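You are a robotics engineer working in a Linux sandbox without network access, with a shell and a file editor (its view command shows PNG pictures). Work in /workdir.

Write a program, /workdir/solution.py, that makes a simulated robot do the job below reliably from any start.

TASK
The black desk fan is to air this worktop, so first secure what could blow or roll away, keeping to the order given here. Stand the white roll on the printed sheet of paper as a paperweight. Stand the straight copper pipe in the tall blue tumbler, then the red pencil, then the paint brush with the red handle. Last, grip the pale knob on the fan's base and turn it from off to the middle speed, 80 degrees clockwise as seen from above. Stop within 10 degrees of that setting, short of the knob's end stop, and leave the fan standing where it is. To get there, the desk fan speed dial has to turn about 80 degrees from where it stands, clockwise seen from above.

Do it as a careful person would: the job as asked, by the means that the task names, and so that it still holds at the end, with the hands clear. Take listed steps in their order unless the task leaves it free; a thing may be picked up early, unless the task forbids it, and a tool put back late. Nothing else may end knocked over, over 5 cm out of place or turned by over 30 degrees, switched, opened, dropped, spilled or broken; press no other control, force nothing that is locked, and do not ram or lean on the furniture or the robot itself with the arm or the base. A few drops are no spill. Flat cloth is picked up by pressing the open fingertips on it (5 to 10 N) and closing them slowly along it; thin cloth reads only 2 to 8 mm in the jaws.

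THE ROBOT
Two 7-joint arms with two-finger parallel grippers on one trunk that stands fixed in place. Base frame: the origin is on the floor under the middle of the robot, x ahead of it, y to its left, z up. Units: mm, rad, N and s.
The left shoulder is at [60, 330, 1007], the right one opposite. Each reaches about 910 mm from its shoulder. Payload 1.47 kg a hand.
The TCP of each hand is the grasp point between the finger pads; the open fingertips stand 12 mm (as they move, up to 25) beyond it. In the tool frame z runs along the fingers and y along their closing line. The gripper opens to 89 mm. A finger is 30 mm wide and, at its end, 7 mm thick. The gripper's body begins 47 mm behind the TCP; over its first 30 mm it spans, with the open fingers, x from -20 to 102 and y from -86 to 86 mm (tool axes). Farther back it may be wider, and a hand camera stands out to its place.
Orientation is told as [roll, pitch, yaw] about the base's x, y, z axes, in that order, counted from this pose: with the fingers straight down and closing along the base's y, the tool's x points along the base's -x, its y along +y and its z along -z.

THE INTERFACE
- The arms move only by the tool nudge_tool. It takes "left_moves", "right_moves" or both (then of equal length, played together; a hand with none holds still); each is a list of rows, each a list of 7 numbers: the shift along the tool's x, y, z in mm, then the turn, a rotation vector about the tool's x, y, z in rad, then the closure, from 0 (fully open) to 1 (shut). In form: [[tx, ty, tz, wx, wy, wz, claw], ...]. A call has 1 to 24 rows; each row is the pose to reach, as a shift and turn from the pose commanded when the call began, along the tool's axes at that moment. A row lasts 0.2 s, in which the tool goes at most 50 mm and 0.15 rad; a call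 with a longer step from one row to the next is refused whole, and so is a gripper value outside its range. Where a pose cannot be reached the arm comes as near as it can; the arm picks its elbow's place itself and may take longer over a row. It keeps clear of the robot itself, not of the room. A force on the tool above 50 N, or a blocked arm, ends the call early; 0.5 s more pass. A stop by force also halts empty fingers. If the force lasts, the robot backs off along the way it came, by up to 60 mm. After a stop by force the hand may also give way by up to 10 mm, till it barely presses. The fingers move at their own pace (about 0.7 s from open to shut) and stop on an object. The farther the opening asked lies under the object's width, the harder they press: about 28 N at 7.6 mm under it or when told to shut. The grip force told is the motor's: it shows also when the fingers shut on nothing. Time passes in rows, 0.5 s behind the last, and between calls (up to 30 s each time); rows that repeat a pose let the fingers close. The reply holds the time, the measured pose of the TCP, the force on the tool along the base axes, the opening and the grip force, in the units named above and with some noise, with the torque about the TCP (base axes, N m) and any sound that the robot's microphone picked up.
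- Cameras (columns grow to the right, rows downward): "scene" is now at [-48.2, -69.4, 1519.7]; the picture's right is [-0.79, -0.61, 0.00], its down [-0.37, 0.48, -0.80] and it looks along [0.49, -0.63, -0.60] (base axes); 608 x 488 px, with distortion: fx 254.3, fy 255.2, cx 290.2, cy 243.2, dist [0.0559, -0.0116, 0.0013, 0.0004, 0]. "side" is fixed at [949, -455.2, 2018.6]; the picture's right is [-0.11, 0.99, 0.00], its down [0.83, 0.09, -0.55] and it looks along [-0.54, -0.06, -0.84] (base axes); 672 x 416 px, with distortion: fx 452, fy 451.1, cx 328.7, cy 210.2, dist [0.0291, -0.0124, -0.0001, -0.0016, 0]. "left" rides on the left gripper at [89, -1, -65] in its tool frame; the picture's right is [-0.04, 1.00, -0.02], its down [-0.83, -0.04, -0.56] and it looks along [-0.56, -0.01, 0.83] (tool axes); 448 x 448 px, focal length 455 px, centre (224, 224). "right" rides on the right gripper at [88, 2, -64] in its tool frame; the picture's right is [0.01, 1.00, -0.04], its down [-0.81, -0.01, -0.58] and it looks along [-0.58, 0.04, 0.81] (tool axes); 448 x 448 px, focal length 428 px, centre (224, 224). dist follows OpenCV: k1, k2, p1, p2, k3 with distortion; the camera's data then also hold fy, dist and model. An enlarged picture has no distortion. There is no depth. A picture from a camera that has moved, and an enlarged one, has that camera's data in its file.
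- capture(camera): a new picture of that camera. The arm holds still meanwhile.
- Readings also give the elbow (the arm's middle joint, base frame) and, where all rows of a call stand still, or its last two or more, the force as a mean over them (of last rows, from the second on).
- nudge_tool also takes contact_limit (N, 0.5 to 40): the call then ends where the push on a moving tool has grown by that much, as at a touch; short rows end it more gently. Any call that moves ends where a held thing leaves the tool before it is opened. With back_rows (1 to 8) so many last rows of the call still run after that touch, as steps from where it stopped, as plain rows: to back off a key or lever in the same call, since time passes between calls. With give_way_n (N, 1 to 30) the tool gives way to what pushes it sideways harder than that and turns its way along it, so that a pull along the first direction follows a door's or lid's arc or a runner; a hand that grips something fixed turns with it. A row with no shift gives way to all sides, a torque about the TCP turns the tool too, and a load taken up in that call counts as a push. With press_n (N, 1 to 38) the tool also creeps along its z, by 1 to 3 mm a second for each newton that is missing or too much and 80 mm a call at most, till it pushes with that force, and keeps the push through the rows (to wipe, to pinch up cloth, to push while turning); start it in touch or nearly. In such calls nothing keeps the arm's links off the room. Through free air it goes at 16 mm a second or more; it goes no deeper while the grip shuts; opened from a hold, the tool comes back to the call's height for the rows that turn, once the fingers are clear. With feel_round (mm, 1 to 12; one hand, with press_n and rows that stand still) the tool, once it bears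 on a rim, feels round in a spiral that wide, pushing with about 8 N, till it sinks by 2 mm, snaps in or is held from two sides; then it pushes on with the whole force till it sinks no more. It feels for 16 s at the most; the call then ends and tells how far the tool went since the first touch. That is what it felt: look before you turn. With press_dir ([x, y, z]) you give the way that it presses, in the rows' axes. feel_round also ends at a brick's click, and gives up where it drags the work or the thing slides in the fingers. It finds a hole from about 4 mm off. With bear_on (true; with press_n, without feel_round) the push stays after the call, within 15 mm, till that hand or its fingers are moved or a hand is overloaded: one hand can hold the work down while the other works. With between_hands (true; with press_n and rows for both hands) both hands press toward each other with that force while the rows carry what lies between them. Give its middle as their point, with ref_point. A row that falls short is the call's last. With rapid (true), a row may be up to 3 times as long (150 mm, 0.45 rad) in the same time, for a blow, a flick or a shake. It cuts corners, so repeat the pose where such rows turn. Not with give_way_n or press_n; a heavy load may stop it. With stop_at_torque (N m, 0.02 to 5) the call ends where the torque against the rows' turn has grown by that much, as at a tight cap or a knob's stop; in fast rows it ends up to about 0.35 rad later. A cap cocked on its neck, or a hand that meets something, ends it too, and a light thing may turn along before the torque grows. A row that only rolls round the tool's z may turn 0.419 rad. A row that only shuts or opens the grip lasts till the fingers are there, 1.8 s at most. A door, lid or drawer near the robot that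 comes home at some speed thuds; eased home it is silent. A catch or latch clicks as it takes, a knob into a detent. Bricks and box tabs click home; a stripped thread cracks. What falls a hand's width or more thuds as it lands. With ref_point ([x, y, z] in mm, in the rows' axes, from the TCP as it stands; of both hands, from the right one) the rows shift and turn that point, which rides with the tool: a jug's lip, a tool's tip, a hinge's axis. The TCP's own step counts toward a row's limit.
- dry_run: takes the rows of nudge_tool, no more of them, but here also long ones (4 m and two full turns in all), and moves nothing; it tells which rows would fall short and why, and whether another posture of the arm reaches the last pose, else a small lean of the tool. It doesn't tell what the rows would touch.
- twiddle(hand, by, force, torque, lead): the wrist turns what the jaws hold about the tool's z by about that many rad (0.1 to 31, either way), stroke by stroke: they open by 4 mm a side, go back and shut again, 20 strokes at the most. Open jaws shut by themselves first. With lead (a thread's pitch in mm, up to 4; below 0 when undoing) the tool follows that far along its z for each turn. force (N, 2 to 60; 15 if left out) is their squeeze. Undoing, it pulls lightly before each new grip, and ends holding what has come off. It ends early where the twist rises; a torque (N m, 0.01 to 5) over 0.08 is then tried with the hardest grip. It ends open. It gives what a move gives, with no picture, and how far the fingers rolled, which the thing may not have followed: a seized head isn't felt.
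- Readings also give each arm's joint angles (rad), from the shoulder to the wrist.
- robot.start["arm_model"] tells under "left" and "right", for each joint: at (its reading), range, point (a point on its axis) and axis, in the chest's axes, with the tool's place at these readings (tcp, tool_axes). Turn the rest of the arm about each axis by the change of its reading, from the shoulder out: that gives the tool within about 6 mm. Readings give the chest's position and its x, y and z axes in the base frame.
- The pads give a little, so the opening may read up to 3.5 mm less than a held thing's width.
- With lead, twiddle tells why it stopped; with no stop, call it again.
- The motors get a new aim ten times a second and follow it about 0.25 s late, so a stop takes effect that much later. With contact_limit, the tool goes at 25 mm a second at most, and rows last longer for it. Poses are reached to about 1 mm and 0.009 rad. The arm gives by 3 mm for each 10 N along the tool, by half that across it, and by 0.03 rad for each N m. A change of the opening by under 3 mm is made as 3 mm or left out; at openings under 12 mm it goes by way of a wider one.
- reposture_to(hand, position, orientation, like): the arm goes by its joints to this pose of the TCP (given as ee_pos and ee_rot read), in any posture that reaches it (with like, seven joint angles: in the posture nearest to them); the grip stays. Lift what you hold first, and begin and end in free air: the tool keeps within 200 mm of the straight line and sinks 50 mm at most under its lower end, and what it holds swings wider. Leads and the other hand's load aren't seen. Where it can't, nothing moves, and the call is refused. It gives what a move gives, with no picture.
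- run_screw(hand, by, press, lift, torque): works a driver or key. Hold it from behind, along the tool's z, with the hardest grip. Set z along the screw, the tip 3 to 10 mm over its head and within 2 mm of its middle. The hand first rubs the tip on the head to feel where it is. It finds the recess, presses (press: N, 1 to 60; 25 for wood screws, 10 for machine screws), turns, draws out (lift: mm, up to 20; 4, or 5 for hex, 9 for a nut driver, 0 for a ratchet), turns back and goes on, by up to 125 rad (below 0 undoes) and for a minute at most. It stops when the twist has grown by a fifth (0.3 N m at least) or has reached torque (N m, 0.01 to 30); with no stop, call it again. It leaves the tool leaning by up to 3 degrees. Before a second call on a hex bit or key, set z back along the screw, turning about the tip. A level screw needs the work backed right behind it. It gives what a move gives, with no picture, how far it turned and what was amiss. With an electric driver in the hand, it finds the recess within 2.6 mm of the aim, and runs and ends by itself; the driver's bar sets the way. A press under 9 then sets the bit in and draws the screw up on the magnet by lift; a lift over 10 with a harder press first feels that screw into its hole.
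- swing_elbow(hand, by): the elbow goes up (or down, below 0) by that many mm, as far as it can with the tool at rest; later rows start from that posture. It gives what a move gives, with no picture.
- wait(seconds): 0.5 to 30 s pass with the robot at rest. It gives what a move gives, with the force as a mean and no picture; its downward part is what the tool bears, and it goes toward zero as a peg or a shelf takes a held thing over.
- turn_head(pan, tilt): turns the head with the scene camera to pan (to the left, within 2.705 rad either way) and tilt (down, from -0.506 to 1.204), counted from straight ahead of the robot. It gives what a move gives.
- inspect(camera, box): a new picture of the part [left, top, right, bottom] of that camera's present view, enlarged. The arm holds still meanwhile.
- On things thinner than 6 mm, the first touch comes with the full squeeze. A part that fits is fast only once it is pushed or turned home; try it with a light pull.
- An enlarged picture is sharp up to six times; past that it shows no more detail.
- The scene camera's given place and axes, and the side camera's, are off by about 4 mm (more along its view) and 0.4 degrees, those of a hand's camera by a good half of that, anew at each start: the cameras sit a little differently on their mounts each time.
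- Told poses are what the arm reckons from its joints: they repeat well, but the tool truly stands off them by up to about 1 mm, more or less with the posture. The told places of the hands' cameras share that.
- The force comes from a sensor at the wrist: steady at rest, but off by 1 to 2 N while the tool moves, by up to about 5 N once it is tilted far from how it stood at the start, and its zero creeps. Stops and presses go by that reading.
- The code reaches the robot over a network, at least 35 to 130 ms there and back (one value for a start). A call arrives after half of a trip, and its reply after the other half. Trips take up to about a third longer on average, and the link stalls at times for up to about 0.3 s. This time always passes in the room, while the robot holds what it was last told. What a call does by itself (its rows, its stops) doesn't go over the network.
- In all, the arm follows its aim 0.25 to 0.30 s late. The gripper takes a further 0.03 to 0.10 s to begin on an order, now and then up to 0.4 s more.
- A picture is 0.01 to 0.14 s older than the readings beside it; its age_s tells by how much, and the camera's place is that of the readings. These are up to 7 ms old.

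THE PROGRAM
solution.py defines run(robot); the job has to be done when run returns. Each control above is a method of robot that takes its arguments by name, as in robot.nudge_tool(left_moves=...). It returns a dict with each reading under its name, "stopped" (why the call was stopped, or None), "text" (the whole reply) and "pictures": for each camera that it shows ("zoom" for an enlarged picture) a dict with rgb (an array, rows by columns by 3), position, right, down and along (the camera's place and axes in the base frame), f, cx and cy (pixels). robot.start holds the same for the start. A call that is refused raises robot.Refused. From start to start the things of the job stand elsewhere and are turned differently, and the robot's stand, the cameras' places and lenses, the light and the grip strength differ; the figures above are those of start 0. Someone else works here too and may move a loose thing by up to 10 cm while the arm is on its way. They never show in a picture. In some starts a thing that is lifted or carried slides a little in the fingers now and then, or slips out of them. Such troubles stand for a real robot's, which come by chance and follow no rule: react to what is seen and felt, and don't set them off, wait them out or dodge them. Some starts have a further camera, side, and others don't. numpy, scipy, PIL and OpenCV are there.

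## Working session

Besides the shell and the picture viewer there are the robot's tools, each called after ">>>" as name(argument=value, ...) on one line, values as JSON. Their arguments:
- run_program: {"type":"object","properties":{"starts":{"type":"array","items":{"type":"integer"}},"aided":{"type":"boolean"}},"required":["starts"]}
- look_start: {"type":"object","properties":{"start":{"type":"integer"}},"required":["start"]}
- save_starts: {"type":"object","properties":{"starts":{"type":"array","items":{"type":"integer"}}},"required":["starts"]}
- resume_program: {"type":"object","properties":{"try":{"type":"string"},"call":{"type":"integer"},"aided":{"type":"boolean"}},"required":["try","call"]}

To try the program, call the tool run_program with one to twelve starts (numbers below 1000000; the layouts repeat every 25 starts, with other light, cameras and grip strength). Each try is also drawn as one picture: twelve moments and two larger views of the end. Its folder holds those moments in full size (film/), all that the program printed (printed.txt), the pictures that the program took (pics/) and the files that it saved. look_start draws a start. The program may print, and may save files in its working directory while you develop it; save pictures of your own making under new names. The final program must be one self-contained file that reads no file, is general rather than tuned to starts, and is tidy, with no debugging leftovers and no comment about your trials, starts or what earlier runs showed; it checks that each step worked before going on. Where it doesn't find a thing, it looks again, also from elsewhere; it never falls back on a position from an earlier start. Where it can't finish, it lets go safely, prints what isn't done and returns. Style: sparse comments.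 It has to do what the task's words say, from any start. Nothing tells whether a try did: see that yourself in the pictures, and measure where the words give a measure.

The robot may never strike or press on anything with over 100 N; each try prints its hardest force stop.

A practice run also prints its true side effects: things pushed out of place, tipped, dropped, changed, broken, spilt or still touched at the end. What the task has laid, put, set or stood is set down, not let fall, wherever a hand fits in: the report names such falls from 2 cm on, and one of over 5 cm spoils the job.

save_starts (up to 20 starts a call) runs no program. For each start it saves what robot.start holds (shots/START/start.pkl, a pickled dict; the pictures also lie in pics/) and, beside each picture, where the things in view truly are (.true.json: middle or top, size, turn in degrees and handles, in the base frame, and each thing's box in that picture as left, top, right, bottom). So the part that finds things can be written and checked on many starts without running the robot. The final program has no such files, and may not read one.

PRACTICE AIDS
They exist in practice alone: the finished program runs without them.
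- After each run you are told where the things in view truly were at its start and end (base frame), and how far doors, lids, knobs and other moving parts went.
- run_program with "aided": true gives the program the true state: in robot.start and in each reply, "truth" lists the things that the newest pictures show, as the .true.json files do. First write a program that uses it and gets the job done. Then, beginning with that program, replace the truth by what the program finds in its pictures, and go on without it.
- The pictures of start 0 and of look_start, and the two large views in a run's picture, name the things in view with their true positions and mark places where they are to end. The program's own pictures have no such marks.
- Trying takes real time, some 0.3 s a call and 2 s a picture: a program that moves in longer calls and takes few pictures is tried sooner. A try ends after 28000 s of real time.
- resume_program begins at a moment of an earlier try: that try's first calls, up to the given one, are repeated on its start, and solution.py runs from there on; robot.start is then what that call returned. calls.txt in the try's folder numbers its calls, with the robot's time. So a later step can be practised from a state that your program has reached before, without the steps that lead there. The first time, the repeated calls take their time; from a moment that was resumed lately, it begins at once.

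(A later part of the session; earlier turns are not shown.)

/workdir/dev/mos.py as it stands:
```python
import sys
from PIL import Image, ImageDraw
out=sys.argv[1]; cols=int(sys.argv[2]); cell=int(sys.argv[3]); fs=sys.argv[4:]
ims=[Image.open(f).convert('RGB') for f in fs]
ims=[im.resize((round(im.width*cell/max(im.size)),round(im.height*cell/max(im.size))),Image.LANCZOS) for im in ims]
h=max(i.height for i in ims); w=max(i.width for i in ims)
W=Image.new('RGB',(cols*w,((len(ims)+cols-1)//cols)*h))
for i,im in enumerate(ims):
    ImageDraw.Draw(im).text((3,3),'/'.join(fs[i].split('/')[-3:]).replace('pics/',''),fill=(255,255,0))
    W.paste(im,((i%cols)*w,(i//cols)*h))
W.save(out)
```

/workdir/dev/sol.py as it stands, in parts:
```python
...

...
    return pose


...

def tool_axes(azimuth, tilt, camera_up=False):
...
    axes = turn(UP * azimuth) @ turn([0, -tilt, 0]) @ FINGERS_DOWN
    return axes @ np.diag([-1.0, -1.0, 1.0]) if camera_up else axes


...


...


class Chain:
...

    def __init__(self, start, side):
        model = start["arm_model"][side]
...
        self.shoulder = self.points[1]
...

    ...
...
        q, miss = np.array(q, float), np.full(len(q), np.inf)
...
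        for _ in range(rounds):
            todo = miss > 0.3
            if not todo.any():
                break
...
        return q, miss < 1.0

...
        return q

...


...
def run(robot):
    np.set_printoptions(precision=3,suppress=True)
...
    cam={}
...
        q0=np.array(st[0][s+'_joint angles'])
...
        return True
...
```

View /workdir/pics/m.png

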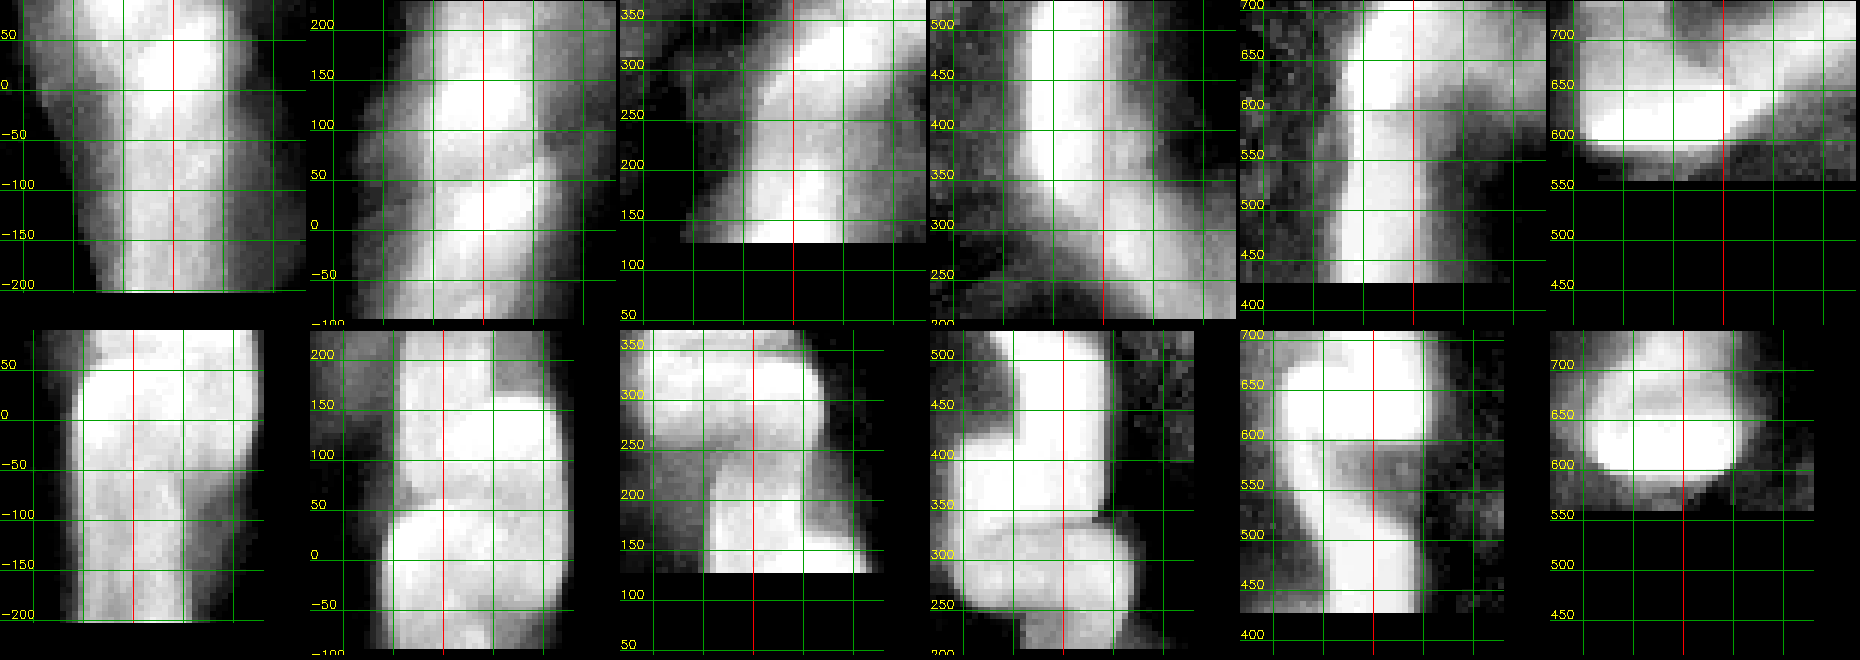

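```bash
cd /workdir
mkdir -p src; cat > dev/build.sh <<'E'
#!/bin/bash
cd /workdir; out=${OUT:-solution.py}; : > $out; first=1
for f in src/*.py "$@"; do [ $first = 1 ] || printf '\n\n' >> $out; first=0; cat $f >> $out; done
cp $out dev/sol.py 2>/dev/null; python3 -m py_compile $out
E
chmod +x dev/build.sh
cat > src/a_geometry.py <<'E'
"""Weigh the sheet down, stand pipe, pencil and brush in the tumbler, then set the fan's knob.

Lengths are in mm, angles in rad; poses are 4 x 4 matrices in the base frame.
"""
from dataclasses import dataclass, replace
from itertools import product

import cv2
import numpy as np
from scipy import ndimage
from scipy.optimize import least_squares
from scipy.spatial.transform import Rotation

SIDES = ("left", "right")
FULL_GAP = 89.0
UP = np.array([0.0, 0.0, 1.0])
FINGERS_DOWN = np.diag([-1.0, 1.0, -1.0])
rad = np.radians


class Trouble(Exception):
    """A step did not work out."""


# ---------------------------------------------------------------- geometry

def norm(v):
    return np.linalg.norm(v, axis=-1)


def unit(v):
    v = np.asarray(v, float)
    return v / np.maximum(norm(v), 1e-12)[..., None]


def turn(vector):
    return Rotation.from_rotvec(vector).as_matrix()


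def turn_vector(matrix):
    return Rotation.from_matrix(matrix).as_rotvec()


def heading(angle):
    return np.stack([np.cos(angle), np.sin(angle), np.zeros_like(angle, float)], -1)


def bearing(v):
    return np.arctan2(v[..., 1], v[..., 0])


def wrapped(angle, period=2 * np.pi):
    return (angle + period / 2) % period - period / 2


def pose_of(position, axes=np.eye(3)):
    pose = np.eye(4)
    pose[:3, :3], pose[:3, 3] = axes, position
    return pose


def apply(pose, points):
    return np.asarray(points, float) @ pose[:3, :3].T + pose[:3, 3]


def shifted(pose, by):
    return pose_of(by) @ pose


def turned_about(pose, point, vector):
    axes = turn(vector)
    return pose_of(point - axes @ point, axes) @ pose


def between(a, b, steps):
    """The poses that follow a on the straight way to b."""
    twist = turn_vector(b[:3, :3] @ a[:3, :3].T)
    return [pose_of(a[:3, 3] + (b[:3, 3] - a[:3, 3]) * k, turn(twist * k) @ a[:3, :3])
            for k in np.arange(1, steps + 1) / steps]


def tool_axes(azimuth, tilt, camera_up=False):
    """The fingers lean by tilt from straight down toward azimuth and close on a level line."""
    axes = turn(UP * azimuth) @ turn([0, -tilt, 0]) @ FINGERS_DOWN
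    return axes @ np.diag([-1.0, -1.0, 1.0]) if camera_up else axes


def knuckle_angle(gap):
    return np.arcsin((gap / 2 - 9) / 55)


def tip_length(gap):
    """How far the fingertips stand beyond the TCP."""
    return 55 * np.cos(knuckle_angle(gap)) - 30


def box_distance(*outside):
    """Signed distance to a box, from how far a point lies outside it along each axis."""
    return np.sqrt(sum(np.maximum(d, 0) ** 2 for d in outside)) + np.minimum(np.maximum.reduce(outside), 0)
E
cat > src/b_body.py <<'E'
# ---------------------------------------------------------------- the robot's body

# Balls (link, x, y, z, radius) round the upright right arm, from its shoulder; the left is its mirror image.
ARM_BALLS = np.array([
    [0, 0, 0, -160, 58], [0, 0, 0, -80, 56], [0, 0, 0, 0, 62],
    [1, 0, 80, 0, 58], [1, 0, 82, 60, 56], [1, 0, 75, 115, 56], [1, 0, 0, 110, 56], [1, 0, 0, 170, 52],
    [2, 10, 0, 225, 52], [2, 52, 25, 293, 54], [2, 52, -25, 293, 52],
    [3, 52, -75, 293, 52], [3, 15, -80, 338, 48], [3, -25, -70, 385, 52], [3, -25, 0, 385, 52], [3, -25, 0, 440, 48],
    [4, -25, 0, 490, 48], [4, -25, -45, 540, 42], [4, -25, -68, 590, 40], [4, -25, -62, 635, 45],
    [5, -25, 20, 635, 49], [5, -25, -20, 635, 45], [5, -65, 0, 630, 48], [5, -101, 0, 628, 48], [5, -101, 0, 675, 44],
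], float)
TRUNK_BALLS = np.array([[-105, 0, z, 50] for z in range(800, 1450, 70)] + [[-105, 0, 1540, 135]], float)
FINGER_BALLS = 16


def hand_balls(gap, camera):
    """Balls (x, y, z, radius) round the hand in the tool frame; those of the fingers come last."""
    half, tip, angle = gap / 2, tip_length(gap), knuckle_angle(gap) + 0.455
    middle = [[0, 0, -170, 44], [-40, 0, -114, 22], [-40, 0, -97, 22], [60, 0, -112, 14],
              [*apply(camera, [0, 0, -16]), 21]]
    paired = [[0, 45, -168, 14], [0, 12, -140, 40], [0, 22, -105, 36], [0, 28, -72, 29],
              [0, 35 + 47 * np.sin(angle), -91 + 47 * np.cos(angle), 12],
              [0, half + 26, tip - 63, 12], [0, half + 11, tip - 48, 11],
              [0, half + 7, tip - 32, 9], [0, half + 7, tip - 18, 9]]
    paired += [[x, half + 3.5, tip - back, 4] for x in (-12, 12) for back in (4, 20, 37)]
    return np.array(middle + [[x, s * y, z, r] for x, y, z, r in paired for s in (-1, 1)])


def ball_gaps(a, a_radii, b, b_radii):
    """For each posture, the least gap between two sets of balls."""
    squares = (a ** 2).sum(-1)[..., None] + (b ** 2).sum(-1)[..., None, :] - 2 * a @ np.swapaxes(b, -1, -2)
    return (np.sqrt(np.maximum(squares, 0)) - a_radii[:, None] - b_radii).min((-1, -2))


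class Chain:
    """The kinematics of one arm, for many postures at once."""

    def __init__(self, start, side):
        model = start["arm_model"][side]
        chest = pose_of(start["chest position"], np.array(start["chest axes"]).T)
        self.low, self.high = np.array(model["range"]).T
        self.points = apply(chest, model["point"])
        self.axes = unit(np.array(model["axis"]) @ chest[:3, :3].T)
        upright = self.links(-np.array([model["at"]]))[0]
        self.tool = upright[6] @ chest @ pose_of(model["tcp"], turn(turn_vector(np.array(model["tool_axes"]).T)))
        self.points = np.array([apply(link, p) for link, p in zip(upright, self.points)])
        self.axes = np.array([link[:3, :3] @ a for link, a in zip(upright, self.axes)])
        self.shoulder = self.points[1]
        self.sense = np.sign(self.axes[0, 2])

    def links(self, q):
        links = np.zeros((len(q), 7, 4, 4))
        axes = turn((q[:, :, None] * self.axes).reshape(-1, 3)).reshape(-1, 7, 3, 3)
        links[..., :3, :3], links[..., 3, 3] = axes, 1
        links[..., :3, 3] = self.points - (axes @ self.points[:, :, None])[..., 0]
        for j in range(1, 7):
            links[:, j] = links[:, j - 1] @ links[:, j]
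        return links

    def pose(self, q):
        poses = self.links(np.atleast_2d(q))[:, 6] @ self.tool
        return poses[0] if np.ndim(q) == 1 else poses

    def balls(self, q, on_tool):
        links = self.links(q)
        upright = np.r_[ARM_BALLS[:, 1:4] * [1, self.sense, 1] + self.shoulder, apply(self.tool, on_tool[:, :3])]
        owner = np.r_[ARM_BALLS[:, 0], np.full(len(on_tool), 6)]
        parts = [upright[owner == j] @ links[:, j, :3, :3].transpose(0, 2, 1) + links[:, j, None, :3, 3]
                 for j in range(7)]
        return np.concatenate(parts, 1), np.r_[ARM_BALLS[:, 4], on_tool[:, 3]]

    def step(self, q, goals):
        links = self.links(q)
        tool = links[:, 6] @ self.tool
        axes = (links[..., :3, :3] @ self.axes[:, :, None])[..., 0]
        points = (links[..., :3, :3] @ self.points[:, :, None])[..., 0] + links[..., :3, 3]
        rates = np.concatenate([np.cross(axes, tool[:, None, :3, 3] - points) / 300, axes], 2)
        miss = np.c_[(goals[:, :3, 3] - tool[:, :3, 3]) / 300,
                     turn_vector(goals[:, :3, :3] @ tool[:, :3, :3].transpose(0, 2, 1))]
        change = (rates @ np.linalg.solve(rates.transpose(0, 2, 1) @ rates + 4e-4 * np.eye(6), miss[..., None]))[..., 0]
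        change /= np.maximum(1, np.abs(change).max(1, keepdims=True) / 0.5)
        return np.clip(q + change, self.low + 0.04, self.high - 0.04), norm(miss) * 300

    def solve(self, q, goals, rounds=30):
        """Postures near q that reach the goals, and which of them do."""
        q, miss = np.array(q, float), np.full(len(q), np.inf)
        goals = np.broadcast_to(goals, (len(q), 4, 4))
        for _ in range(rounds):
            todo = miss > 0.3
            if not todo.any():
                break
            q[todo], miss[todo] = self.step(q[todo], goals[todo])
        return q, miss < 1.0

    def guesses(self, goals, rng):
        """Random elbow-up postures that face the goals."""
        wrist = goals[:, :3, 3] - 240 * goals[:, :3, 2] - self.shoulder
        q = rng.uniform([-0.5, 0, -0.9, 0.9, -2.8, -0.8, -2.8], [0.5, 1.1, 0.9, 1.9, 2.8, 1.6, 2.8], (len(goals), 7))
        cramped = norm(wrist[:, :2]) < 250
        q[cramped, :4] = rng.uniform([-2.5, -1.2, -2.5, 1.8], [2.5, 1.6, 2.5, 2.9], (cramped.sum(), 4))
        q[:, 0] = wrapped(q[:, 0] + self.sense * bearing(wrist))
        return q

    def strain(self, q):
        """A cost for nearing a joint's limit or full stretch."""
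        spare = np.minimum(q - self.low, self.high - q)
        return (np.maximum(0, 1 - spare / 0.35) ** 2).sum(-1) * 2 + np.maximum(0, 1 - (q[..., 3] - 0.5) / 0.35) ** 2
E
cat > dev/x_survey.py <<'E'
import pickle
def run(robot):
    np.set_printoptions(precision=3,suppress=True)
    C={s:Chain(robot.start,s) for s in SIDES}; st=[robot.start]; log=[]
    def tool(s,r): return pose_of(r[s+'_ee_pos'],Rotation.from_euler('xyz',r[s+'_ee_rot']).as_matrix()@FINGERS_DOWN)
    cam={}
    for s in SIDES:
        P=robot.start['pictures'][s]; cam[s]=np.linalg.inv(tool(s,robot.start))@pose_of(P['position'],np.c_[P['right'],P['down'],P['along']])
    def go(s,q,n=1):
        q0=np.array(st[0][s+'_joint angles'])
        for k in range(1,n+1):
            qq=q0+(np.array(q)-q0)*k/n; T=C[s].pose(qq)
            try: st[0]=robot.reposture_to(hand=s,position=T[:3,3].tolist(),orientation=Rotation.from_matrix(T[:3,:3]@FINGERS_DOWN).as_euler('xyz').tolist(),like=qq.tolist())
            except robot.Refused as e: print('refused',s,qq,e); return False
            if st[0]['stopped']: print(st[0]['stopped'])
        return True
    pan=robot.start['head pan, tilt'][0]; centre=robot.start['pictures']['scene']['position']+850*heading(pan)
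    park=lambda s:np.array([-0.0,-0.35,0,0.6,0,1.2,0])
    for s in SIDES:
        q=np.array(st[0][s+'_joint angles']); p=park(s); p[0]=C[s].sense*bearing(np.array(st[0][s+'_ee_pos'])-C[s].shoulder); p[6]=q[6]*0.8
        go(s,p); go(s,park(s))
    for s,o in (SIDES,SIDES[::-1]):
        d=(centre-C[s].shoulder)[:2]; half=min(1.25,np.arcsin(min(1,600/norm(d))))
        other=C[o].balls(np.array([st[0][o+'_joint angles']]),hand_balls(89,cam[o]))
        for az in bearing(d)+np.linspace(-half,half,int(2*half/0.17)+1):
            q=np.array([C[s].sense*az,-0.1,0,0.6,0,1.3,0])
            b,r=C[s].balls(q[None],hand_balls(89,cam[s]))
            if min(ball_gaps(b,r,*other)[0],ball_gaps(b,r,TRUNK_BALLS[:,:3],TRUNK_BALLS[:,3])[0])<25: continue
            if go(s,q,1+int(abs(q[0]-st[0][s+'_joint angles'][0])/1.2)):
                r=robot.capture(camera=s); log.append((s,{k:v for k,v in st[0].items() if k!='pictures'},r['pictures'][s],r.get('truth')))
        go(s,park(s),2)
    pickle.dump((robot.start,log),open('log.pkl','wb'))
E
dev/build.sh dev/x_survey.py; python3 - <<'E'
import sys,pickle; sys.path.insert(0,'dev')
from sol import *
d=pickle.load(open('shots/3/start.pkl','rb')); c=Chain(d,'right')
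for q in ([0,-0.1,0,0.6,0,1.3,0],[-0.0,-0.35,0,0.6,0,1.2,0]):
    T=c.pose(np.array(q)); print(T.round(2),apply(T,[88,0,-64]))
E
```

```text
[[ 2.30000e-01  0.00000e+00  9.70000e-01  4.36720e+02]
 [ 0.00000e+00 -1.00000e+00  0.00000e+00 -3.29830e+02]
 [ 9.70000e-01 -0.00000e+00 -2.30000e-01  1.65924e+03]
 [ 0.00000e+00  0.00000e+00  0.00000e+00  1.00000e+00]] [ 394.38894468 -329.83553659 1759.47444822]
[[-1.20000e-01  0.00000e+00  9.90000e-01  2.54270e+02]
 [-0.00000e+00 -1.00000e+00  0.00000e+00 -3.29860e+02]
 [ 9.90000e-01 -0.00000e+00  1.20000e-01  1.75625e+03]
 [ 0.00000e+00  0.00000e+00  0.00000e+00  1.00000e+00]] [ 180.13127309 -329.87269372 1835.89290303]
```

>>> run_program(starts=[13,2,4], aided=true)

```text
start 13: the program ran to its end; ended at 48 s after 50 calls; force stops 0; side effects: tape roll lies mostly off the cloth; picture: runs/007_start13/film.png
truly, at the start (base frame, mm): masking film roll middle [753.0, -810.0, 906.0], turned 93.0 degrees; delivery note middle [387.0, -833.0, 858.0], its own corners [[491.0, -769.0, 858.0], [362.0, -714.0, 858.0], [284.0, -897.0, 858.0], [413.0, -951.0, 858.0]], 100% lying open; copper pipe offcut middle [703.0, -666.0, 865.0], turned 88.0 degrees; tall tumbler middle [427.0, -666.0, 943.0], turned 36.0 degrees; carpenters pencil middle [616.0, -629.0, 861.0], turned -55.0 degrees; paint brush middle [638.0, -901.0, 866.0], turned -99.0 degrees; desk fan speed dial middle [76.0, -578.0, 903.0], turned to 0.0 degrees (shut 0.0, open 120.0); desk fan vanes middle [86.0, -603.0, 1108.0], turned to 0.0 degrees (shut 0.0, open 180.0); desk fan middle [101.0, -640.0, 1046.0], turned -159.0 degrees
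truly, at the end (base frame, mm): masking film roll middle [753.0, -810.0, 906.0], turned 93.0 degrees; delivery note middle [387.0, -833.0, 858.0], its own corners [[491.0, -769.0, 858.0], [362.0, -714.0, 858.0], [284.0, -897.0, 858.0], [413.0, -951.0, 858.0]], 100% lying open; copper pipe offcut middle [703.0, -666.0, 865.0], turned 88.0 degrees; tall tumbler middle [427.0, -666.0, 943.0], turned 36.0 degrees; carpenters pencil middle [616.0, -629.0, 861.0], turned -55.0 degrees; paint brush middle [638.0, -901.0, 866.0], turned -99.0 degrees; desk fan speed dial middle [76.0, -578.0, 903.0], turned to 0.0 degrees (shut 0.0, open 120.0)
truly, parts that move: desk fan speed dial turns from 0 (shut) to 120 (open) degrees: 0 at the start, 0 to 0 on the way, 0 at the end; desk fan vanes turns from 0 (shut) to 180 (open) degrees: 0 at the start, 0 to 0 on the way, 0 at the end

start 2: the program ran to its end; ended at 47 s after 48 calls; force stops 0; side effects: tape roll lies mostly off the cloth; picture: runs/007_start2/film.png
truly, at the start (base frame, mm): masking film roll middle [738.0, 388.0, 946.0], turned -173.0 degrees; delivery note middle [789.0, 23.0, 898.0], its own corners [[712.0, 126.0, 898.0], [666.0, -14.0, 898.0], [865.0, -80.0, 898.0], [912.0, 61.0, 898.0]], 100% lying open; copper pipe offcut middle [568.0, 148.0, 905.0], turned -66.0 degrees; tall tumbler middle [496.0, 310.0, 988.0], turned 142.0 degrees; carpenters pencil middle [697.0, 145.0, 901.0], turned -7.0 degrees; paint brush middle [797.0, 299.0, 906.0], turned -9.0 degrees; desk fan speed dial middle [545.0, -267.0, 945.0], turned to 0.0 degrees (shut 0.0, open 120.0); desk fan vanes middle [574.0, -270.0, 1163.0], turned to 0.0 degrees (shut 0.0, open 180.0)
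truly, at the end (base frame, mm): masking film roll middle [738.0, 388.0, 946.0], turned -173.0 degrees; delivery note middle [789.0, 23.0, 898.0], its own corners [[712.0, 126.0, 898.0], [666.0, -14.0, 898.0], [865.0, -80.0, 898.0], [912.0, 61.0, 898.0]], 100% lying open; copper pipe offcut middle [568.0, 148.0, 905.0], turned -66.0 degrees; tall tumbler middle [496.0, 310.0, 988.0], turned 142.0 degrees; carpenters pencil middle [697.0, 145.0, 901.0], turned -7.0 degrees; paint brush middle [797.0, 299.0, 906.0], turned -9.0 degrees; desk fan speed dial middle [545.0, -267.0, 945.0], turned to 0.0 degrees (shut 0.0, open 120.0)
truly, parts that move: desk fan speed dial turns from 0 (shut) to 120 (open) degrees: 0 at the start, 0 to 0 on the way, 0 at the end; desk fan vanes turns from 0 (shut) to 180 (open) degrees: 0 at the start, 0 to 0 on the way, 0 at the end

start 4: the program ran to its end; ended at 48 s after 51 calls; force stops 0; side effects: tape roll lies mostly off the cloth; picture: runs/007_start4/film.png
truly, at the start (base frame, mm): masking film roll middle [871.0, -252.0, 882.0], turned 5.0 degrees; delivery note middle [875.0, -578.0, 838.0], its own corners [[818.0, -473.0, 838.0], [756.0, -596.0, 838.0], [931.0, -684.0, 838.0], [993.0, -560.0, 838.0]], 100% lying open; copper pipe offcut middle [652.0, -345.0, 844.0], turned -63.0 degrees; tall tumbler middle [674.0, -633.0, 921.0], turned 89.0 degrees; carpenters pencil middle [601.0, -456.0, 841.0], turned -109.0 degrees; paint brush middle [890.0, -358.0, 845.0], turned 171.0 degrees; desk fan speed dial middle [602.0, -852.0, 882.0], turned to 0.0 degrees (shut 0.0, open 120.0)
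truly, at the end (base frame, mm): masking film roll middle [871.0, -252.0, 882.0], turned 5.0 degrees; delivery note middle [875.0, -578.0, 838.0], its own corners [[818.0, -473.0, 838.0], [756.0, -596.0, 838.0], [931.0, -684.0, 838.0], [993.0, -560.0, 838.0]], 100% lying open; copper pipe offcut middle [652.0, -345.0, 844.0], turned -63.0 degrees; tall tumbler middle [674.0, -633.0, 921.0], turned 89.0 degrees; carpenters pencil middle [601.0, -456.0, 841.0], turned -109.0 degrees; paint brush middle [890.0, -358.0, 845.0], turned 171.0 degrees; desk fan speed dial middle [602.0, -852.0, 882.0], turned to 0.0 degrees (shut 0.0, open 120.0)
truly, parts that move: desk fan speed dial turns from 0 (shut) to 120 (open) degrees: 0 at the start, 0 to 0 on the way, 0 at the end
```

```bash
cd /workdir; python3 dev/mos.py pics/m.png 7 250 $(ls runs/007_start13/pics/0[0-9][0-9]_{left,right}.png | grep -v 000_)
```

```text
(no output)
```

View /workdir/pics/m.png

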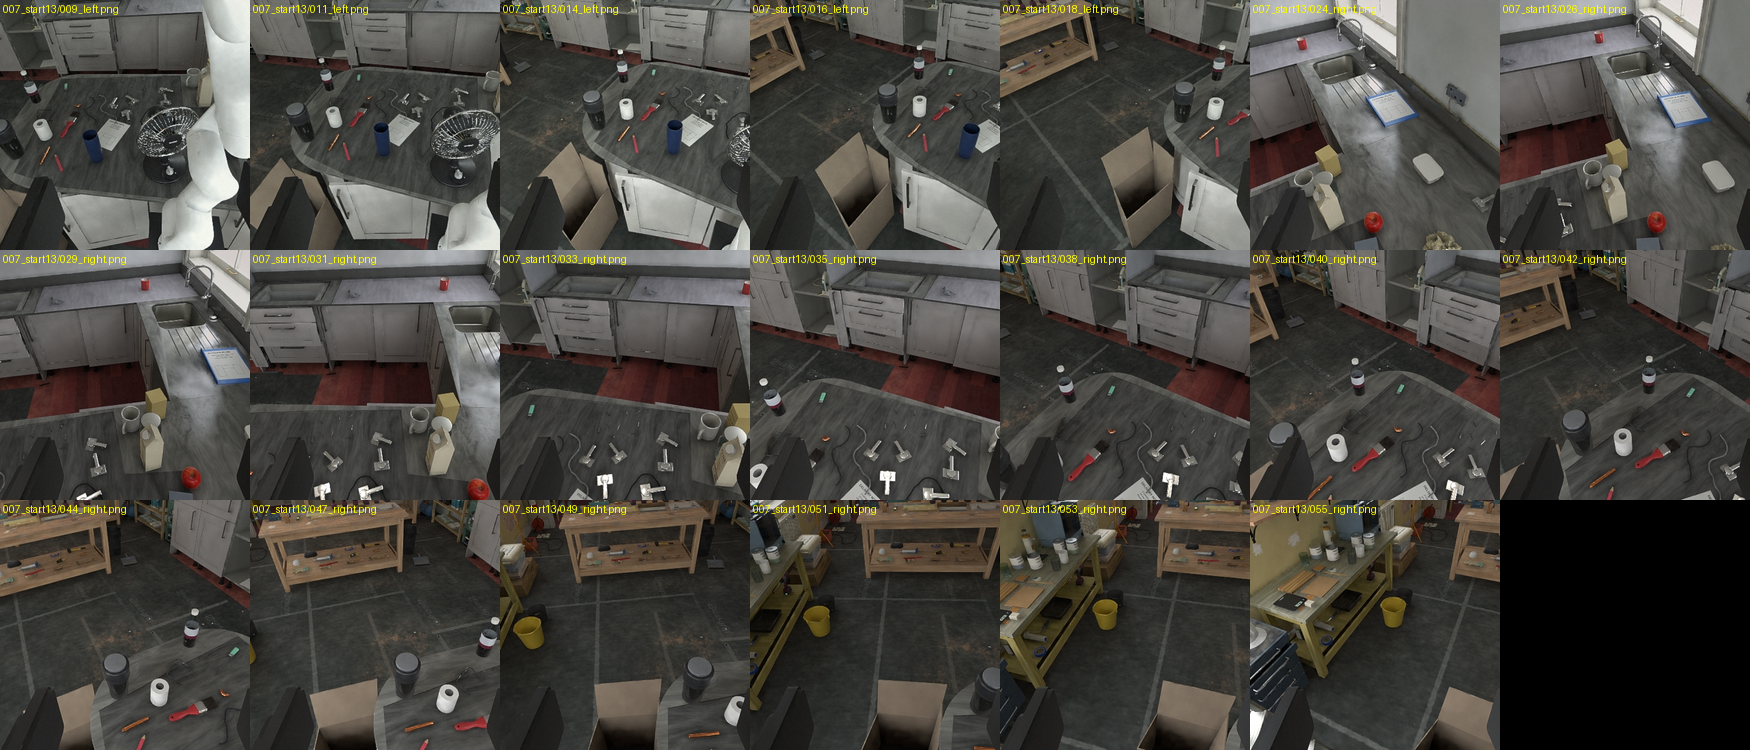

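```bash
cd /workdir; cat > dev/common.py <<'E'
import sys,pickle,json,glob,os,time; sys.path.insert(0,'/workdir/dev')
import numpy as np
np.set_printoptions(precision=2,suppress=True,linewidth=170)
def shot(s):
    d=pickle.load(open(f'/workdir/shots/{s}/start.pkl','rb')); T={}
    for f in glob.glob(f'/workdir/shots/{s}/pics/*.true.json'):
        for t in json.load(open(f))['things']: T[t['name']]=t
    return d,T
SHOTS=sorted(int(s) for s in os.listdir('/workdir/shots'))
NAMES={'roll':'masking film roll','sheet':'delivery note','pipe':'copper pipe offcut','tumbler':'tall tumbler','pencil':'carpenters pencil','brush':'paint brush','knob':'desk fan speed dial'}
E
python3 - <<'E'
import sys; sys.path.insert(0,'dev')
from common import *
from sol import *
A=[]
for s in SHOTS:
    d,T=shot(s); pan=d['head pan, tilt'][0]; P=np.array([T[n]['centre'] for n in NAMES.values() if n in T])-[-105,0,0]
    u=P@heading(pan); v=P@heading(pan+np.pi/2); A.append([u.min(),u.max(),v.min(),v.max(),np.degrees(np.arctan2(v,u)).min(),np.degrees(np.arctan2(v,u)).max(),np.hypot(u,v).min(),np.hypot(u,v).max(),d['pictures']['left']['f'],d['pictures']['right']['f']])
    if s>=50: print(s,T['masking film roll']['centre'])
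A=np.array(A); print(np.percentile(A,[0,10,50,90,100],axis=0))
c=[]
for s in SHOTS:
    d,T=shot(s)
    for sd in SIDES:
        P=d['pictures'][sd]; M=np.linalg.inv(pose_of(d[sd+'_ee_pos'],Rotation.from_euler('xyz',d[sd+'_ee_rot']).as_matrix()@FINGERS_DOWN))@pose_of(P['position'],np.c_[P['right'],P['down'],P['along']]); c.append(np.r_[M[:3,3],M[:3,2],P['rgb'].shape[:2]])
print(np.percentile(c,[0,50,100],axis=0))
E
```

```text
50 [611.0, -704.0, 925.0]
75 [611.0, -704.0, 925.0]
100 [611.0, -704.0, 925.0]
1001 [593.0, 777.0, 983.0]
5002 [423.0, 774.0, 1000.0]
[[ 540.93  898.8  -492.31  117.37  -32.04    5.95  543.82  942.61  381.6   381.2 ]
 [ 571.33  937.73 -445.88  159.95  -29.8    10.19  596.11  965.99  397.37  387.51]
 [ 639.76 1046.97 -319.91  305.69  -24.22   19.78  685.9  1078.82  437.15  432.4 ]
 [ 810.39 1198.29 -190.38  451.3   -12.32   29.52  826.25 1204.87  467.4   466.4 ]
 [ 831.36 1216.89 -112.72  486.86   -7.43   33.93  831.91 1217.06  479.3   474.6 ]]
[[ 81.9   -5.76 -70.58  -0.59  -0.07   0.81 448.   448.  ]
 [ 88.06   0.82 -66.4   -0.52   0.     0.85 448.   448.  ]
 [ 94.7    6.03 -63.    -0.44   0.06   0.9  448.   448.  ]]
```

```bash
cd /workdir
cat > src/c_world.py <<'E'
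# ---------------------------------------------------------------- what is known of the worktop

ROUND = ("roll", "tumbler")
RODS = ("pipe", "pencil", "brush")
TUMBLER_WALL = 3.5


@dataclass
class Thing:
    """Its frame lies on the worktop under its middle, x along its length. The fan's lies under the knob."""
    name: str
    pose: np.ndarray
    size: np.ndarray

    @property
    def foot(self):
        return self.pose[:3, 3]

    @property
    def middle(self):
        return apply(self.pose, [0, 0, self.size[2] / 2])

    @property
    def yaw(self):
        return bearing(self.pose[:3, 0])

    def at(self, foot, yaw):
        return replace(self, pose=pose_of(foot, turn(UP * yaw)))

    def corners(self):
        if self.name in ROUND + ("knob",):
            ring = heading(np.linspace(0, 2 * np.pi, 40, endpoint=False)) / 2
        else:
            ring = np.array([[-1, -1, 0], [1, -1, 0], [1, 1, 0], [-1, 1, 0]]) / 2
        return apply(self.pose, np.r_[ring, ring + UP] * self.size)

    def balls(self):
        length, width, height = self.size
        if self.name in ROUND:
            centres = [[x * width / 5, y * width / 5, z * height] for x, y, z in product((-1, 1), (-1, 1), (0.25, 0.5, 0.8))]
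            radii = np.full(len(centres), height / 4)
        else:
            radii = np.linspace(width / 2, height * 0.7, 8)
            centres = [[x, 0, height / 2] for x in np.linspace(radii[0] / 2 - length / 2, length / 2 - 6, 8)]
        return np.c_[apply(self.pose, centres), radii]

    def distance(self, points):
        x, y, z = np.moveaxis((points - self.foot) @ self.pose[:3, :3], -1, 0)
        length, width, height = self.size
        if self.name == "fan":
            return fan_distance(x / height, y / height, z / height) * height
        if self.name == "tumbler":
            return box_distance(np.abs(np.hypot(x, y) - (width - TUMBLER_WALL) / 2) - TUMBLER_WALL / 2, z - height)
        if self.name == "roll":
            return box_distance(np.hypot(x, y) - width / 2, z - height)
        return box_distance(np.abs(x) - length / 2, np.abs(y) - width / 2, z - height)


def fan_distance(x, y, z):
    """Distance to base, column, motor and guard in units of the fan's height; the fan faces along x."""
    off_axis = np.hypot(y, z - 0.665)
    return np.minimum.reduce([
        box_distance(np.hypot(x + 0.15, y) - 0.245, z - 0.04),
        box_distance(np.hypot(x, y) - 0.08, z - 0.088),
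        box_distance(np.hypot(x + 0.15, y) - 0.055, z - 0.6),
        box_distance(off_axis - 0.15, np.abs(x + 0.3) - 0.15),
        box_distance(off_axis - 0.335, np.abs(x + 0.07) - 0.02),
        box_distance(off_axis - 0.215, np.abs(x + 0.07)) - 0.11])


class World:
    def __init__(self):
        self.level = None
        self.things = {}
        self.clutter = None

    def distance(self, points, skip=()):
        distances = [thing.distance(points) for name, thing in self.things.items() if name not in (*skip, "sheet")]
        return np.minimum.reduce(distances + [self.clutter.distance(points)])
E
cat > src/d_motion.py <<'E'
# ---------------------------------------------------------------- moving an arm

PARKED = np.array([0, -0.35, 0, 0.6, 0, 1.2, 0])
JOINT_WEIGHTS = np.array([1, 1, 0.7, 0.7, 0.4, 0.4, 0.2])
TRAVEL_ROOM = 25.0
UNSEEN_TOP = 1440.0


class Picture:
    def __init__(self, data):
        self.rgb, self.f = np.asarray(data["rgb"], np.uint8), data["f"]
        self.eye = np.asarray(data["position"], float)
        self.axes = turn(turn_vector(np.c_[data["right"], data["down"], data["along"]]))
        self.lens = np.array([[self.f, 0, data["cx"] - 0.5], [0, self.f, data["cy"] - 0.5], [0, 0, 1]])
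        self.shape = self.rgb.shape[:2]
        self.hidden = np.zeros(self.shape, np.uint8)

    def depth(self, points):
        return (points - self.eye) @ self.axes[:, 2]

    def project(self, points):
        seen = (points - self.eye) @ self.axes @ self.lens.T
        return seen[..., :2] / np.maximum(seen[..., 2:], 1)

    def shows(self, points, border=0):
        pixels = self.project(points)
        inside = (pixels >= border) & (pixels < np.array(self.shape[::-1]) - 1 - border)
        return inside.all(-1) & (self.depth(points) > 20)

    def rays(self, pixels):
        return np.c_[pixels, np.ones(len(pixels))] @ np.linalg.inv(self.lens).T @ self.axes.T

    def on_level(self, pixels, level):
        rays = self.rays(pixels)
        return self.eye + rays * (level - self.eye[2]) / np.minimum(rays[:, 2:], -1e-3)

    def cover(self, points):
        """The mask of the points' convex hull."""
        hull = cv2.convexHull(np.round(self.project(points) * 8).astype(np.int32))
        return cv2.fillConvexPoly(np.zeros(self.shape, np.uint8), hull, 1, shift=3)

    def hide(self, centres, radii):
        shell = unit([d for d in product((-1, 0, 1), repeat=3) if any(d)])
        for centre, radius in zip(centres, radii):
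            if self.depth(centre) > radius + 25:
                self.hidden |= self.cover(centre + shell * radius * 1.15)


class Body:
    def __init__(self, robot, world):
        self.robot, self.world, self.readings = robot, world, dict(robot.start)
        self.rng = np.random.default_rng(0)
        self.arms = [Arm(self, side) for side in SIDES]

    def call(self, control, **arguments):
        try:
            reply = getattr(self.robot, control)(**arguments)
        except self.robot.Refused as refusal:
            raise Trouble(f"{control} was refused: {refusal}") from None
        self.readings.update(reply)
        return reply


class Arm:
    def __init__(self, body, side):
        self.body, self.world, self.rng, self.side = body, body.world, body.rng, side
        self.chain = Chain(body.readings, side)
        picture = Picture(body.readings["pictures"][side])
        self.camera = np.linalg.inv(self.pose) @ pose_of(picture.eye, picture.axes)
        self.camera_fix = np.zeros(3)
        self.closure = 0.0
        self.load = None

    def reading(self, name):
        return np.array(self.body.readings[f"{self.side}_{name}"], float)

    @property
    def q(self):
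        return self.reading("joint angles")

    @property
    def gap(self):
        return float(self.reading("finger_gap"))

    @property
    def pose(self):
        axes = Rotation.from_euler("xyz", self.reading("ee_rot")).as_matrix() @ FINGERS_DOWN
        return pose_of(self.reading("ee_pos"), axes)

    @property
    def other(self):
        return next(arm for arm in self.body.arms if arm is not self)

    def balls(self, q=None):
        centres, radii = self.chain.balls(np.atleast_2d(self.q if q is None else q), hand_balls(self.gap, self.camera))
        return centres[0], radii

    def room(self, q, gap, load=None, skip=(), other_q=PARKED):
        """For each posture, the least clearance beyond the safety margins. The load's pose is in the tool frame."""
        hand = hand_balls(gap, self.camera)
        centres, radii = self.chain.balls(q, hand if load is None else np.r_[hand, load.balls()])
        links, bare = len(ARM_BALLS), len(ARM_BALLS) + len(hand)
        margins = np.zeros(len(radii))
        margins[:links], margins[links:bare - FINGER_BALLS] = 14, 4
        if self.world.level is None:
            off_shoulder = norm((centres - self.chain.shoulder)[..., :2])
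            outer = (np.maximum(centres[..., 2] - UNSEEN_TOP, 225 - off_shoulder) - radii - margins).min(1)
        else:
            over = (centres[..., 2] - self.world.level - radii - margins)[:, 3:bare].min(1) + 2
            outer = np.minimum((self.world.distance(centres, skip) - radii - margins)[:, 3:].min(1), over * 10)

        def gaps(a, b):
            return ball_gaps(centres[:, a], radii[a], centres[:, b], radii[b])

        own = np.minimum(gaps(slice(18, None), slice(0, 8)), gaps(slice(links, None), slice(8, 17)))
        rest, rest_radii = self.other.balls(other_q)
        rest = ball_gaps(centres, radii, np.r_[rest, TRUNK_BALLS[:, :3]], np.r_[rest_radii, TRUNK_BALLS[:, 3]])
        return np.minimum.reduce([outer, 5 * (own - 5), rest - 15])

    def postures(self, goals, gap, load=None, skip=(), tries=10):
        """Clear postures for a list of tool poses: the index of the pose, the posture and its clearance."""
        goals = np.reshape(goals, (-1, 4, 4))
        wrists = goals[:, :3, 3] - 247 * goals[:, :3, 2]
        index = np.repeat(np.flatnonzero(norm(wrists - self.chain.shoulder) < 722), tries)
        if not len(index):
            return index, np.zeros((0, 7)), np.zeros(0)
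        guesses = self.chain.guesses(goals[index], self.rng)
        guesses[::tries] = self.q
        q, reached = self.chain.solve(guesses, goals[index])
        room = np.full(len(q), -1.0)
        if reached.any():
            room[reached] = self.room(q[reached], gap, load, skip)
        return index[room >= 0], q[room >= 0], room[room >= 0]

    def route(self, goal):
        """Postures that lead to the goal on clear straight ways of the joints."""
        start = self.q

        def room(q):
            free = self.room(q, self.gap, self.load, other_q=None)
            if self.world.level is None:
                return free
            low = np.array([[0, 0, 10, 30.0]]) if self.load is None else self.load.balls()
            centres, radii = self.chain.balls(q, np.r_[hand_balls(self.gap, self.camera), low])
            return np.minimum(free, (centres[..., 2] - radii)[:, 3:].min(1) - self.world.level)

        def length(a, b):
            return norm((a - b) * JOINT_WEIGHTS)

        ends = room(np.array([start, goal])) - 1.5

        def clear(a, b):
            q = np.linspace(a, b, int(np.abs(a - b).max() / 0.035) + 2)
            wanted = np.minimum(ends[0] + 15 * length(q, start), ends[1] + 15 * length(q, goal))
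            return (room(q) >= np.minimum(wanted, TRAVEL_ROOM)).all()

        if clear(start, goal):
            return [goal]
        for spread in (0.15, 0.3, 0.6, 1.0):
            shares = self.rng.dirichlet([1, 1, 2 * spread], 300)
            vias = shares @ [start, goal, PARKED] + self.rng.normal(0, spread, (300, 7))
            vias = np.clip(vias, self.chain.low + 0.15, self.chain.high - 0.15)
            vias = vias[(room(vias) > TRAVEL_ROOM) & (vias[:, 3] > 0.55)]
            firsts, lasts = [], []
            for via in vias[np.argsort(length(vias, start) + length(vias, goal))][:90]:
                leaves, arrives = clear(start, via), clear(via, goal)
                if leaves and arrives:
                    return [via, goal]
                firsts += [via] * int(leaves)
                lasts += [via] * int(arrives)
            for first, last in sorted(product(firsts[:12], lasts[:12]), key=lambda pair: length(*pair)):
                if clear(first, last):
                    return [first, last, goal]
        raise Trouble("no clear way for the arm")

    def swing(self, goal):
        """Go straight by the joints, in legs that keep the tool near its chord."""
        poses = self.chain.pose(np.linspace(self.q, goal, 13))
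        way = poses[:, :3, 3]
        if norm(way - np.linspace(way[0], way[-1], 13)).max() > 130 or way[:, 2].min() < way[[0, -1], 2].min() - 30:
            self.swing((self.q + goal) / 2)
            return self.swing(goal)
        orientation = Rotation.from_matrix(poses[-1, :3, :3] @ FINGERS_DOWN).as_euler("xyz")
        reply = self.body.call("reposture_to", hand=self.side, position=way[-1].tolist(),
                               orientation=orientation.tolist(), like=goal.tolist())
        if reply["stopped"]:
            raise Trouble(f"the arm was stopped: {reply['stopped']}")

    def travel(self, goal):
        for q in self.route(goal):
            self.swing(q)

    def park(self):
        if norm(self.pose[:3, 3] - self.chain.pose(PARKED)[:3, 3]) > 20:
            self.travel(PARKED)

    def go(self, goal):
        self.other.park()
        self.travel(goal)

    def rise(self):
        """Draw the arm up over its shoulder before anything has been seen."""
        raised = PARKED.copy()
        raised[0], raised[6] = self.chain.sense * bearing(self.pose[:3, 3] - self.chain.shoulder), 0.8 * self.q[6]
        self.swing(raised)
        self.swing(PARKED)

    def follow(self, poses, **options):
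        """Pass through the poses, one row each; tells why the arm stopped early."""
        for first in range(0, len(poses), 24):
            steps = np.linalg.inv(self.pose) @ np.array(poses[first:first + 24])
            rows = [[*map(float, step[:3, 3]), *map(float, turn_vector(step[:3, :3])), self.closure] for step in steps]
            stopped = self.body.call("nudge_tool", **{f"{self.side}_moves": rows}, **options)["stopped"]
            if stopped:
                return stopped
        return None

    def line(self, goal, pace=25.0, **options):
        here = self.pose
        angle = norm(turn_vector(goal[:3, :3] @ here[:3, :3].T))
        steps = int(max(norm(goal[:3, 3] - here[:3, 3]) / pace, angle / 0.1)) + 1
        return self.follow(between(here, goal, steps), **options)

    def move(self, goal, pace=25.0, **options):
        stopped = self.line(goal, pace, **options)
        if stopped:
            raise Trouble(f"the hand was stopped: {stopped}")

    def jaws(self, gap):
        self.closure = float(np.clip(1 - gap / FULL_GAP, 0, 1))
        self.body.call("nudge_tool", **{f"{self.side}_moves": [[0, 0, 0, 0, 0, 0, self.closure]] * 3})

    def picture(self, box=None):
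        if box is None:
            data = self.body.call("capture", camera=self.side)["pictures"][self.side]
        else:
            data = self.body.call("inspect", camera=self.side, box=box)["pictures"]["zoom"]
        picture = Picture(data)
        picture.eye = picture.eye + self.pose[:3, :3] @ self.camera_fix
        for arm in self.body.arms:
            picture.hide(*arm.balls())
        picture.hide(TRUNK_BALLS[:, :3], TRUNK_BALLS[:, 3])
        for sign in (-1, 1):
            finger = product((-18, 18), sign * (self.gap / 2 + np.array([-1.5, 9])), tip_length(self.gap) + np.array([2.5, -40]))
            picture.hidden |= picture.cover(apply(self.pose, list(finger)))
        return picture

    def aim(self, eye, target, roll=0.0):
        """The tool pose that puts the hand's camera at eye, looking at target."""
        along = unit(target - eye)
        right = unit(np.cross(along, UP))
        return pose_of(eye, np.c_[right, np.cross(along, right), along] @ turn(UP * roll)) @ np.linalg.inv(self.camera)

    def effort(self, q, room):
        return self.chain.strain(q) + 1.5 * (1 - np.minimum(room, 30) / 30) ** 2 + 0.25 * norm((q - self.q) * JOINT_WEIGHTS)
E
cat > dev/x_survey.py <<'E'
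import pickle
def survey_views(body, azimuth):
    target = TRUNK_BALLS[0, :3] * [1, 1, 0] + 880 * heading(azimuth) + 1000 * UP
    arm = min(body.arms, key=lambda arm: norm(target - arm.chain.shoulder))
    away = (target - arm.chain.shoulder) * [1, 1, 0]
    out, across = unit(away), np.cross(UP, unit(away))
    eye = arm.chain.shoulder + out * np.clip(norm(away) - 430, 130, 300) + 710 * UP
    pictures = []
    for shift in (-65 * across, 0, 55 * out + 25 * UP):
        _, q, room = arm.postures([arm.aim(eye + shift, target)], FULL_GAP, tries=80)
        if not len(q): print('no posture', azimuth); break
        arm.go(q[np.argmin(arm.effort(q, room) + norm(q - arm.q))])
        pictures.append(arm.picture())
        LOG.append((arm.side,{k:v for k,v in body.readings.items() if k!='pictures'},body.readings['pictures'][arm.side],pictures[-1].hidden))
    return pictures
LOG=[]
def run(robot):
    body=Body(robot,World())
    for arm in body.arms: arm.rise()
    pan=robot.start['head pan, tilt'][0]
    for a in (30,10,-10,-30): survey_views(body,pan+rad(a))
    pickle.dump((robot.start,LOG),open('log.pkl','wb'))
E
dev/build.sh dev/x_survey.py
cat > dev/fake.py <<'E'
from common import *
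import sol
from sol import *
class Fake:
    class Refused(Exception): pass
    def __init__(s,d):
        s.start=d; s.C={k:Chain(d,k) for k in SIDES}; s.q={k:np.array(d[k+'_joint angles']) for k in SIDES}; s.gap={k:88.7 for k in SIDES}; s.n=0; s.way=[]
        s.cam={k:np.linalg.inv(s.C[k].pose(s.q[k]))@pose_of(d['pictures'][k]['position'],np.c_[d['pictures'][k]['right'],d['pictures'][k]['down'],d['pictures'][k]['along']]) for k in SIDES}
    def state(s):
        r={'stopped':None}; s.n+=1
        for k in SIDES:
            T=s.C[k].pose(s.q[k]); r[k+'_ee_pos']=T[:3,3]; r[k+'_ee_rot']=Rotation.from_matrix(T[:3,:3]@FINGERS_DOWN).as_euler('xyz'); r[k+'_joint angles']=s.q[k]; r[k+'_finger_gap']=s.gap[k]
        return r
    def reposture_to(s,hand,position,orientation,like): s.way.append((hand,s.q[hand],np.array(like))); s.q[hand]=np.array(like); return s.state()
    def capture(s,camera):
        T=s.C[camera].pose(s.q[camera])@s.cam[camera]
        return {'stopped':None,'pictures':{camera:dict(s.start['pictures'][camera],position=T[:3,3],right=T[:3,0],down=T[:3,1],along=T[:3,2])}}
E
cd dev; python3 - <<'E'
from fake import *
for s in SHOTS[:30:2]:
    d,T=shot(s); f=Fake(d); t=time.time(); sol.run(f)
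    out=[]
    for k in SIDES:
        w=[x for x in f.way if x[0]==k][:2]; q=np.concatenate([np.linspace(a,b,20) for _,a,b in w]); c,r=f.C[k].balls(q,hand_balls(89,f.cam[k]))
        rr=norm((c-f.C[k].shoulder)[...,:2])+r; low=c[...,2]-r
        out+= [rr[0].max(),rr[low<1420].max(),low[0,25:].min(),low[:,25:].min()]
    print(s,f.n,round(time.time()-t,1),round(sum(np.abs(a-b).max() for _,a,b in f.way),1),np.round(out))
E
rm -f log.pkl
```

```text
no posture -0.3874012244017012
no posture -0.7364670748005671
no posture -1.085532925199433
no posture -1.4345987755982987
0 6 0.1 6.7 [ 521.  521. 1231. 1231.  223.  230. 1306. 1306.]
no posture 1.2145987755982988
no posture 0.8655329251994329
no posture 0.516467074800567
no posture 0.16740122440170113
2 4 0.0 5.8 [ 380.  383. 1320. 1320.  330.  336. 1217. 1217.]
no posture 0.05959877559829879
no posture -0.2894670748005671
no posture -0.6385329251994329
no posture -0.9875987755982989
4 6 0.1 7.0 [ 355.  382. 1222. 1222.  277.  304. 1230. 1230.]
no posture -0.6074012244017012
no posture -0.956467074800567
no posture -1.305532925199433
no posture -1.654598775598299
6 10 0.3 9.1 [ 328.  348. 1218. 1218.  381.  388. 1286. 1286.]
no posture 1.2775987755982987
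no posture 0.928532925199433
no posture 0.579467074800567
no posture 0.2304012244017012
8 4 0.0 5.1 [ 380.  390. 1256. 1256.  507.  507. 1255. 1255.]
no posture 1.1165987755982987
no posture 0.767532925199433
no posture 0.418467074800567
no posture 0.06940122440170116
10 8 0.2 8.1 [ 381.  384. 1311. 1311.  329.  336. 1217. 1217.]
no posture 1.2325987755982988
no posture 0.8835329251994329
no posture 0.534467074800567
no posture 0.18540122440170115
12 4 0.0 5.2 [ 381.  389. 1240. 1240.  505.  507. 1203. 1203.]
no posture 0.3385987755982988
no posture -0.01046707480056705
no posture -0.3595329251994329
no posture -0.7085987755982988
14 9 0.2 7.9 [ 356.  378. 1292. 1292.  321.  351. 1291. 1291.]
no posture 1.1915987755982989
no posture 0.842532925199433
no posture 0.49346707480056706
no posture 0.14440122440170122
16 4 0.0 6.3 [ 236.  272. 1323. 1323.  329.  334. 1217. 1217.]
no posture 1.4035987755982988
no posture 1.0545329251994329
no posture 0.705467074800567
no posture 0.3564012244017012
18 6 0.2 5.9 [ 491.  493. 1205. 1205.  532.  534. 1175. 1175.]
no posture 1.0365987755982988
no posture 0.687532925199433
no posture 0.33846707480056704
no posture -0.010598775598298804
20 6 0.1 6.8 [ 380.  380. 1333. 1333.  329.  336. 1218. 1218.]
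no posture -0.6284012244017011
no posture -0.9774670748005669
no posture -1.3265329251994329
no posture -1.6755987755982988
22 4 0.0 5.1 [ 519.  519. 1265. 1265.  380.  390. 1264. 1264.]
no posture 0.3995987755982988
no posture 0.05053292519943295
no posture -0.298532925199433
no posture -0.6475987755982988
24 8 0.2 7.5 [ 370.  382. 1299. 1299.  446.  446. 1299. 1299.]
no posture 1.0925987755982987
no posture 0.7435329251994329
no posture 0.394467074800567
no posture 0.045401224401701135
26 4 0.0 5.9 [ 380.  386. 1299. 1299.  329.  345. 1217. 1217.]
no posture 0.5545987755982988
no posture 0.20553292519943295
no posture -0.14353292519943295
no posture -0.4925987755982988
28 14 0.4 10.1 [ 361.  385. 1253. 1253.  418.  433. 1244. 1244.]
```

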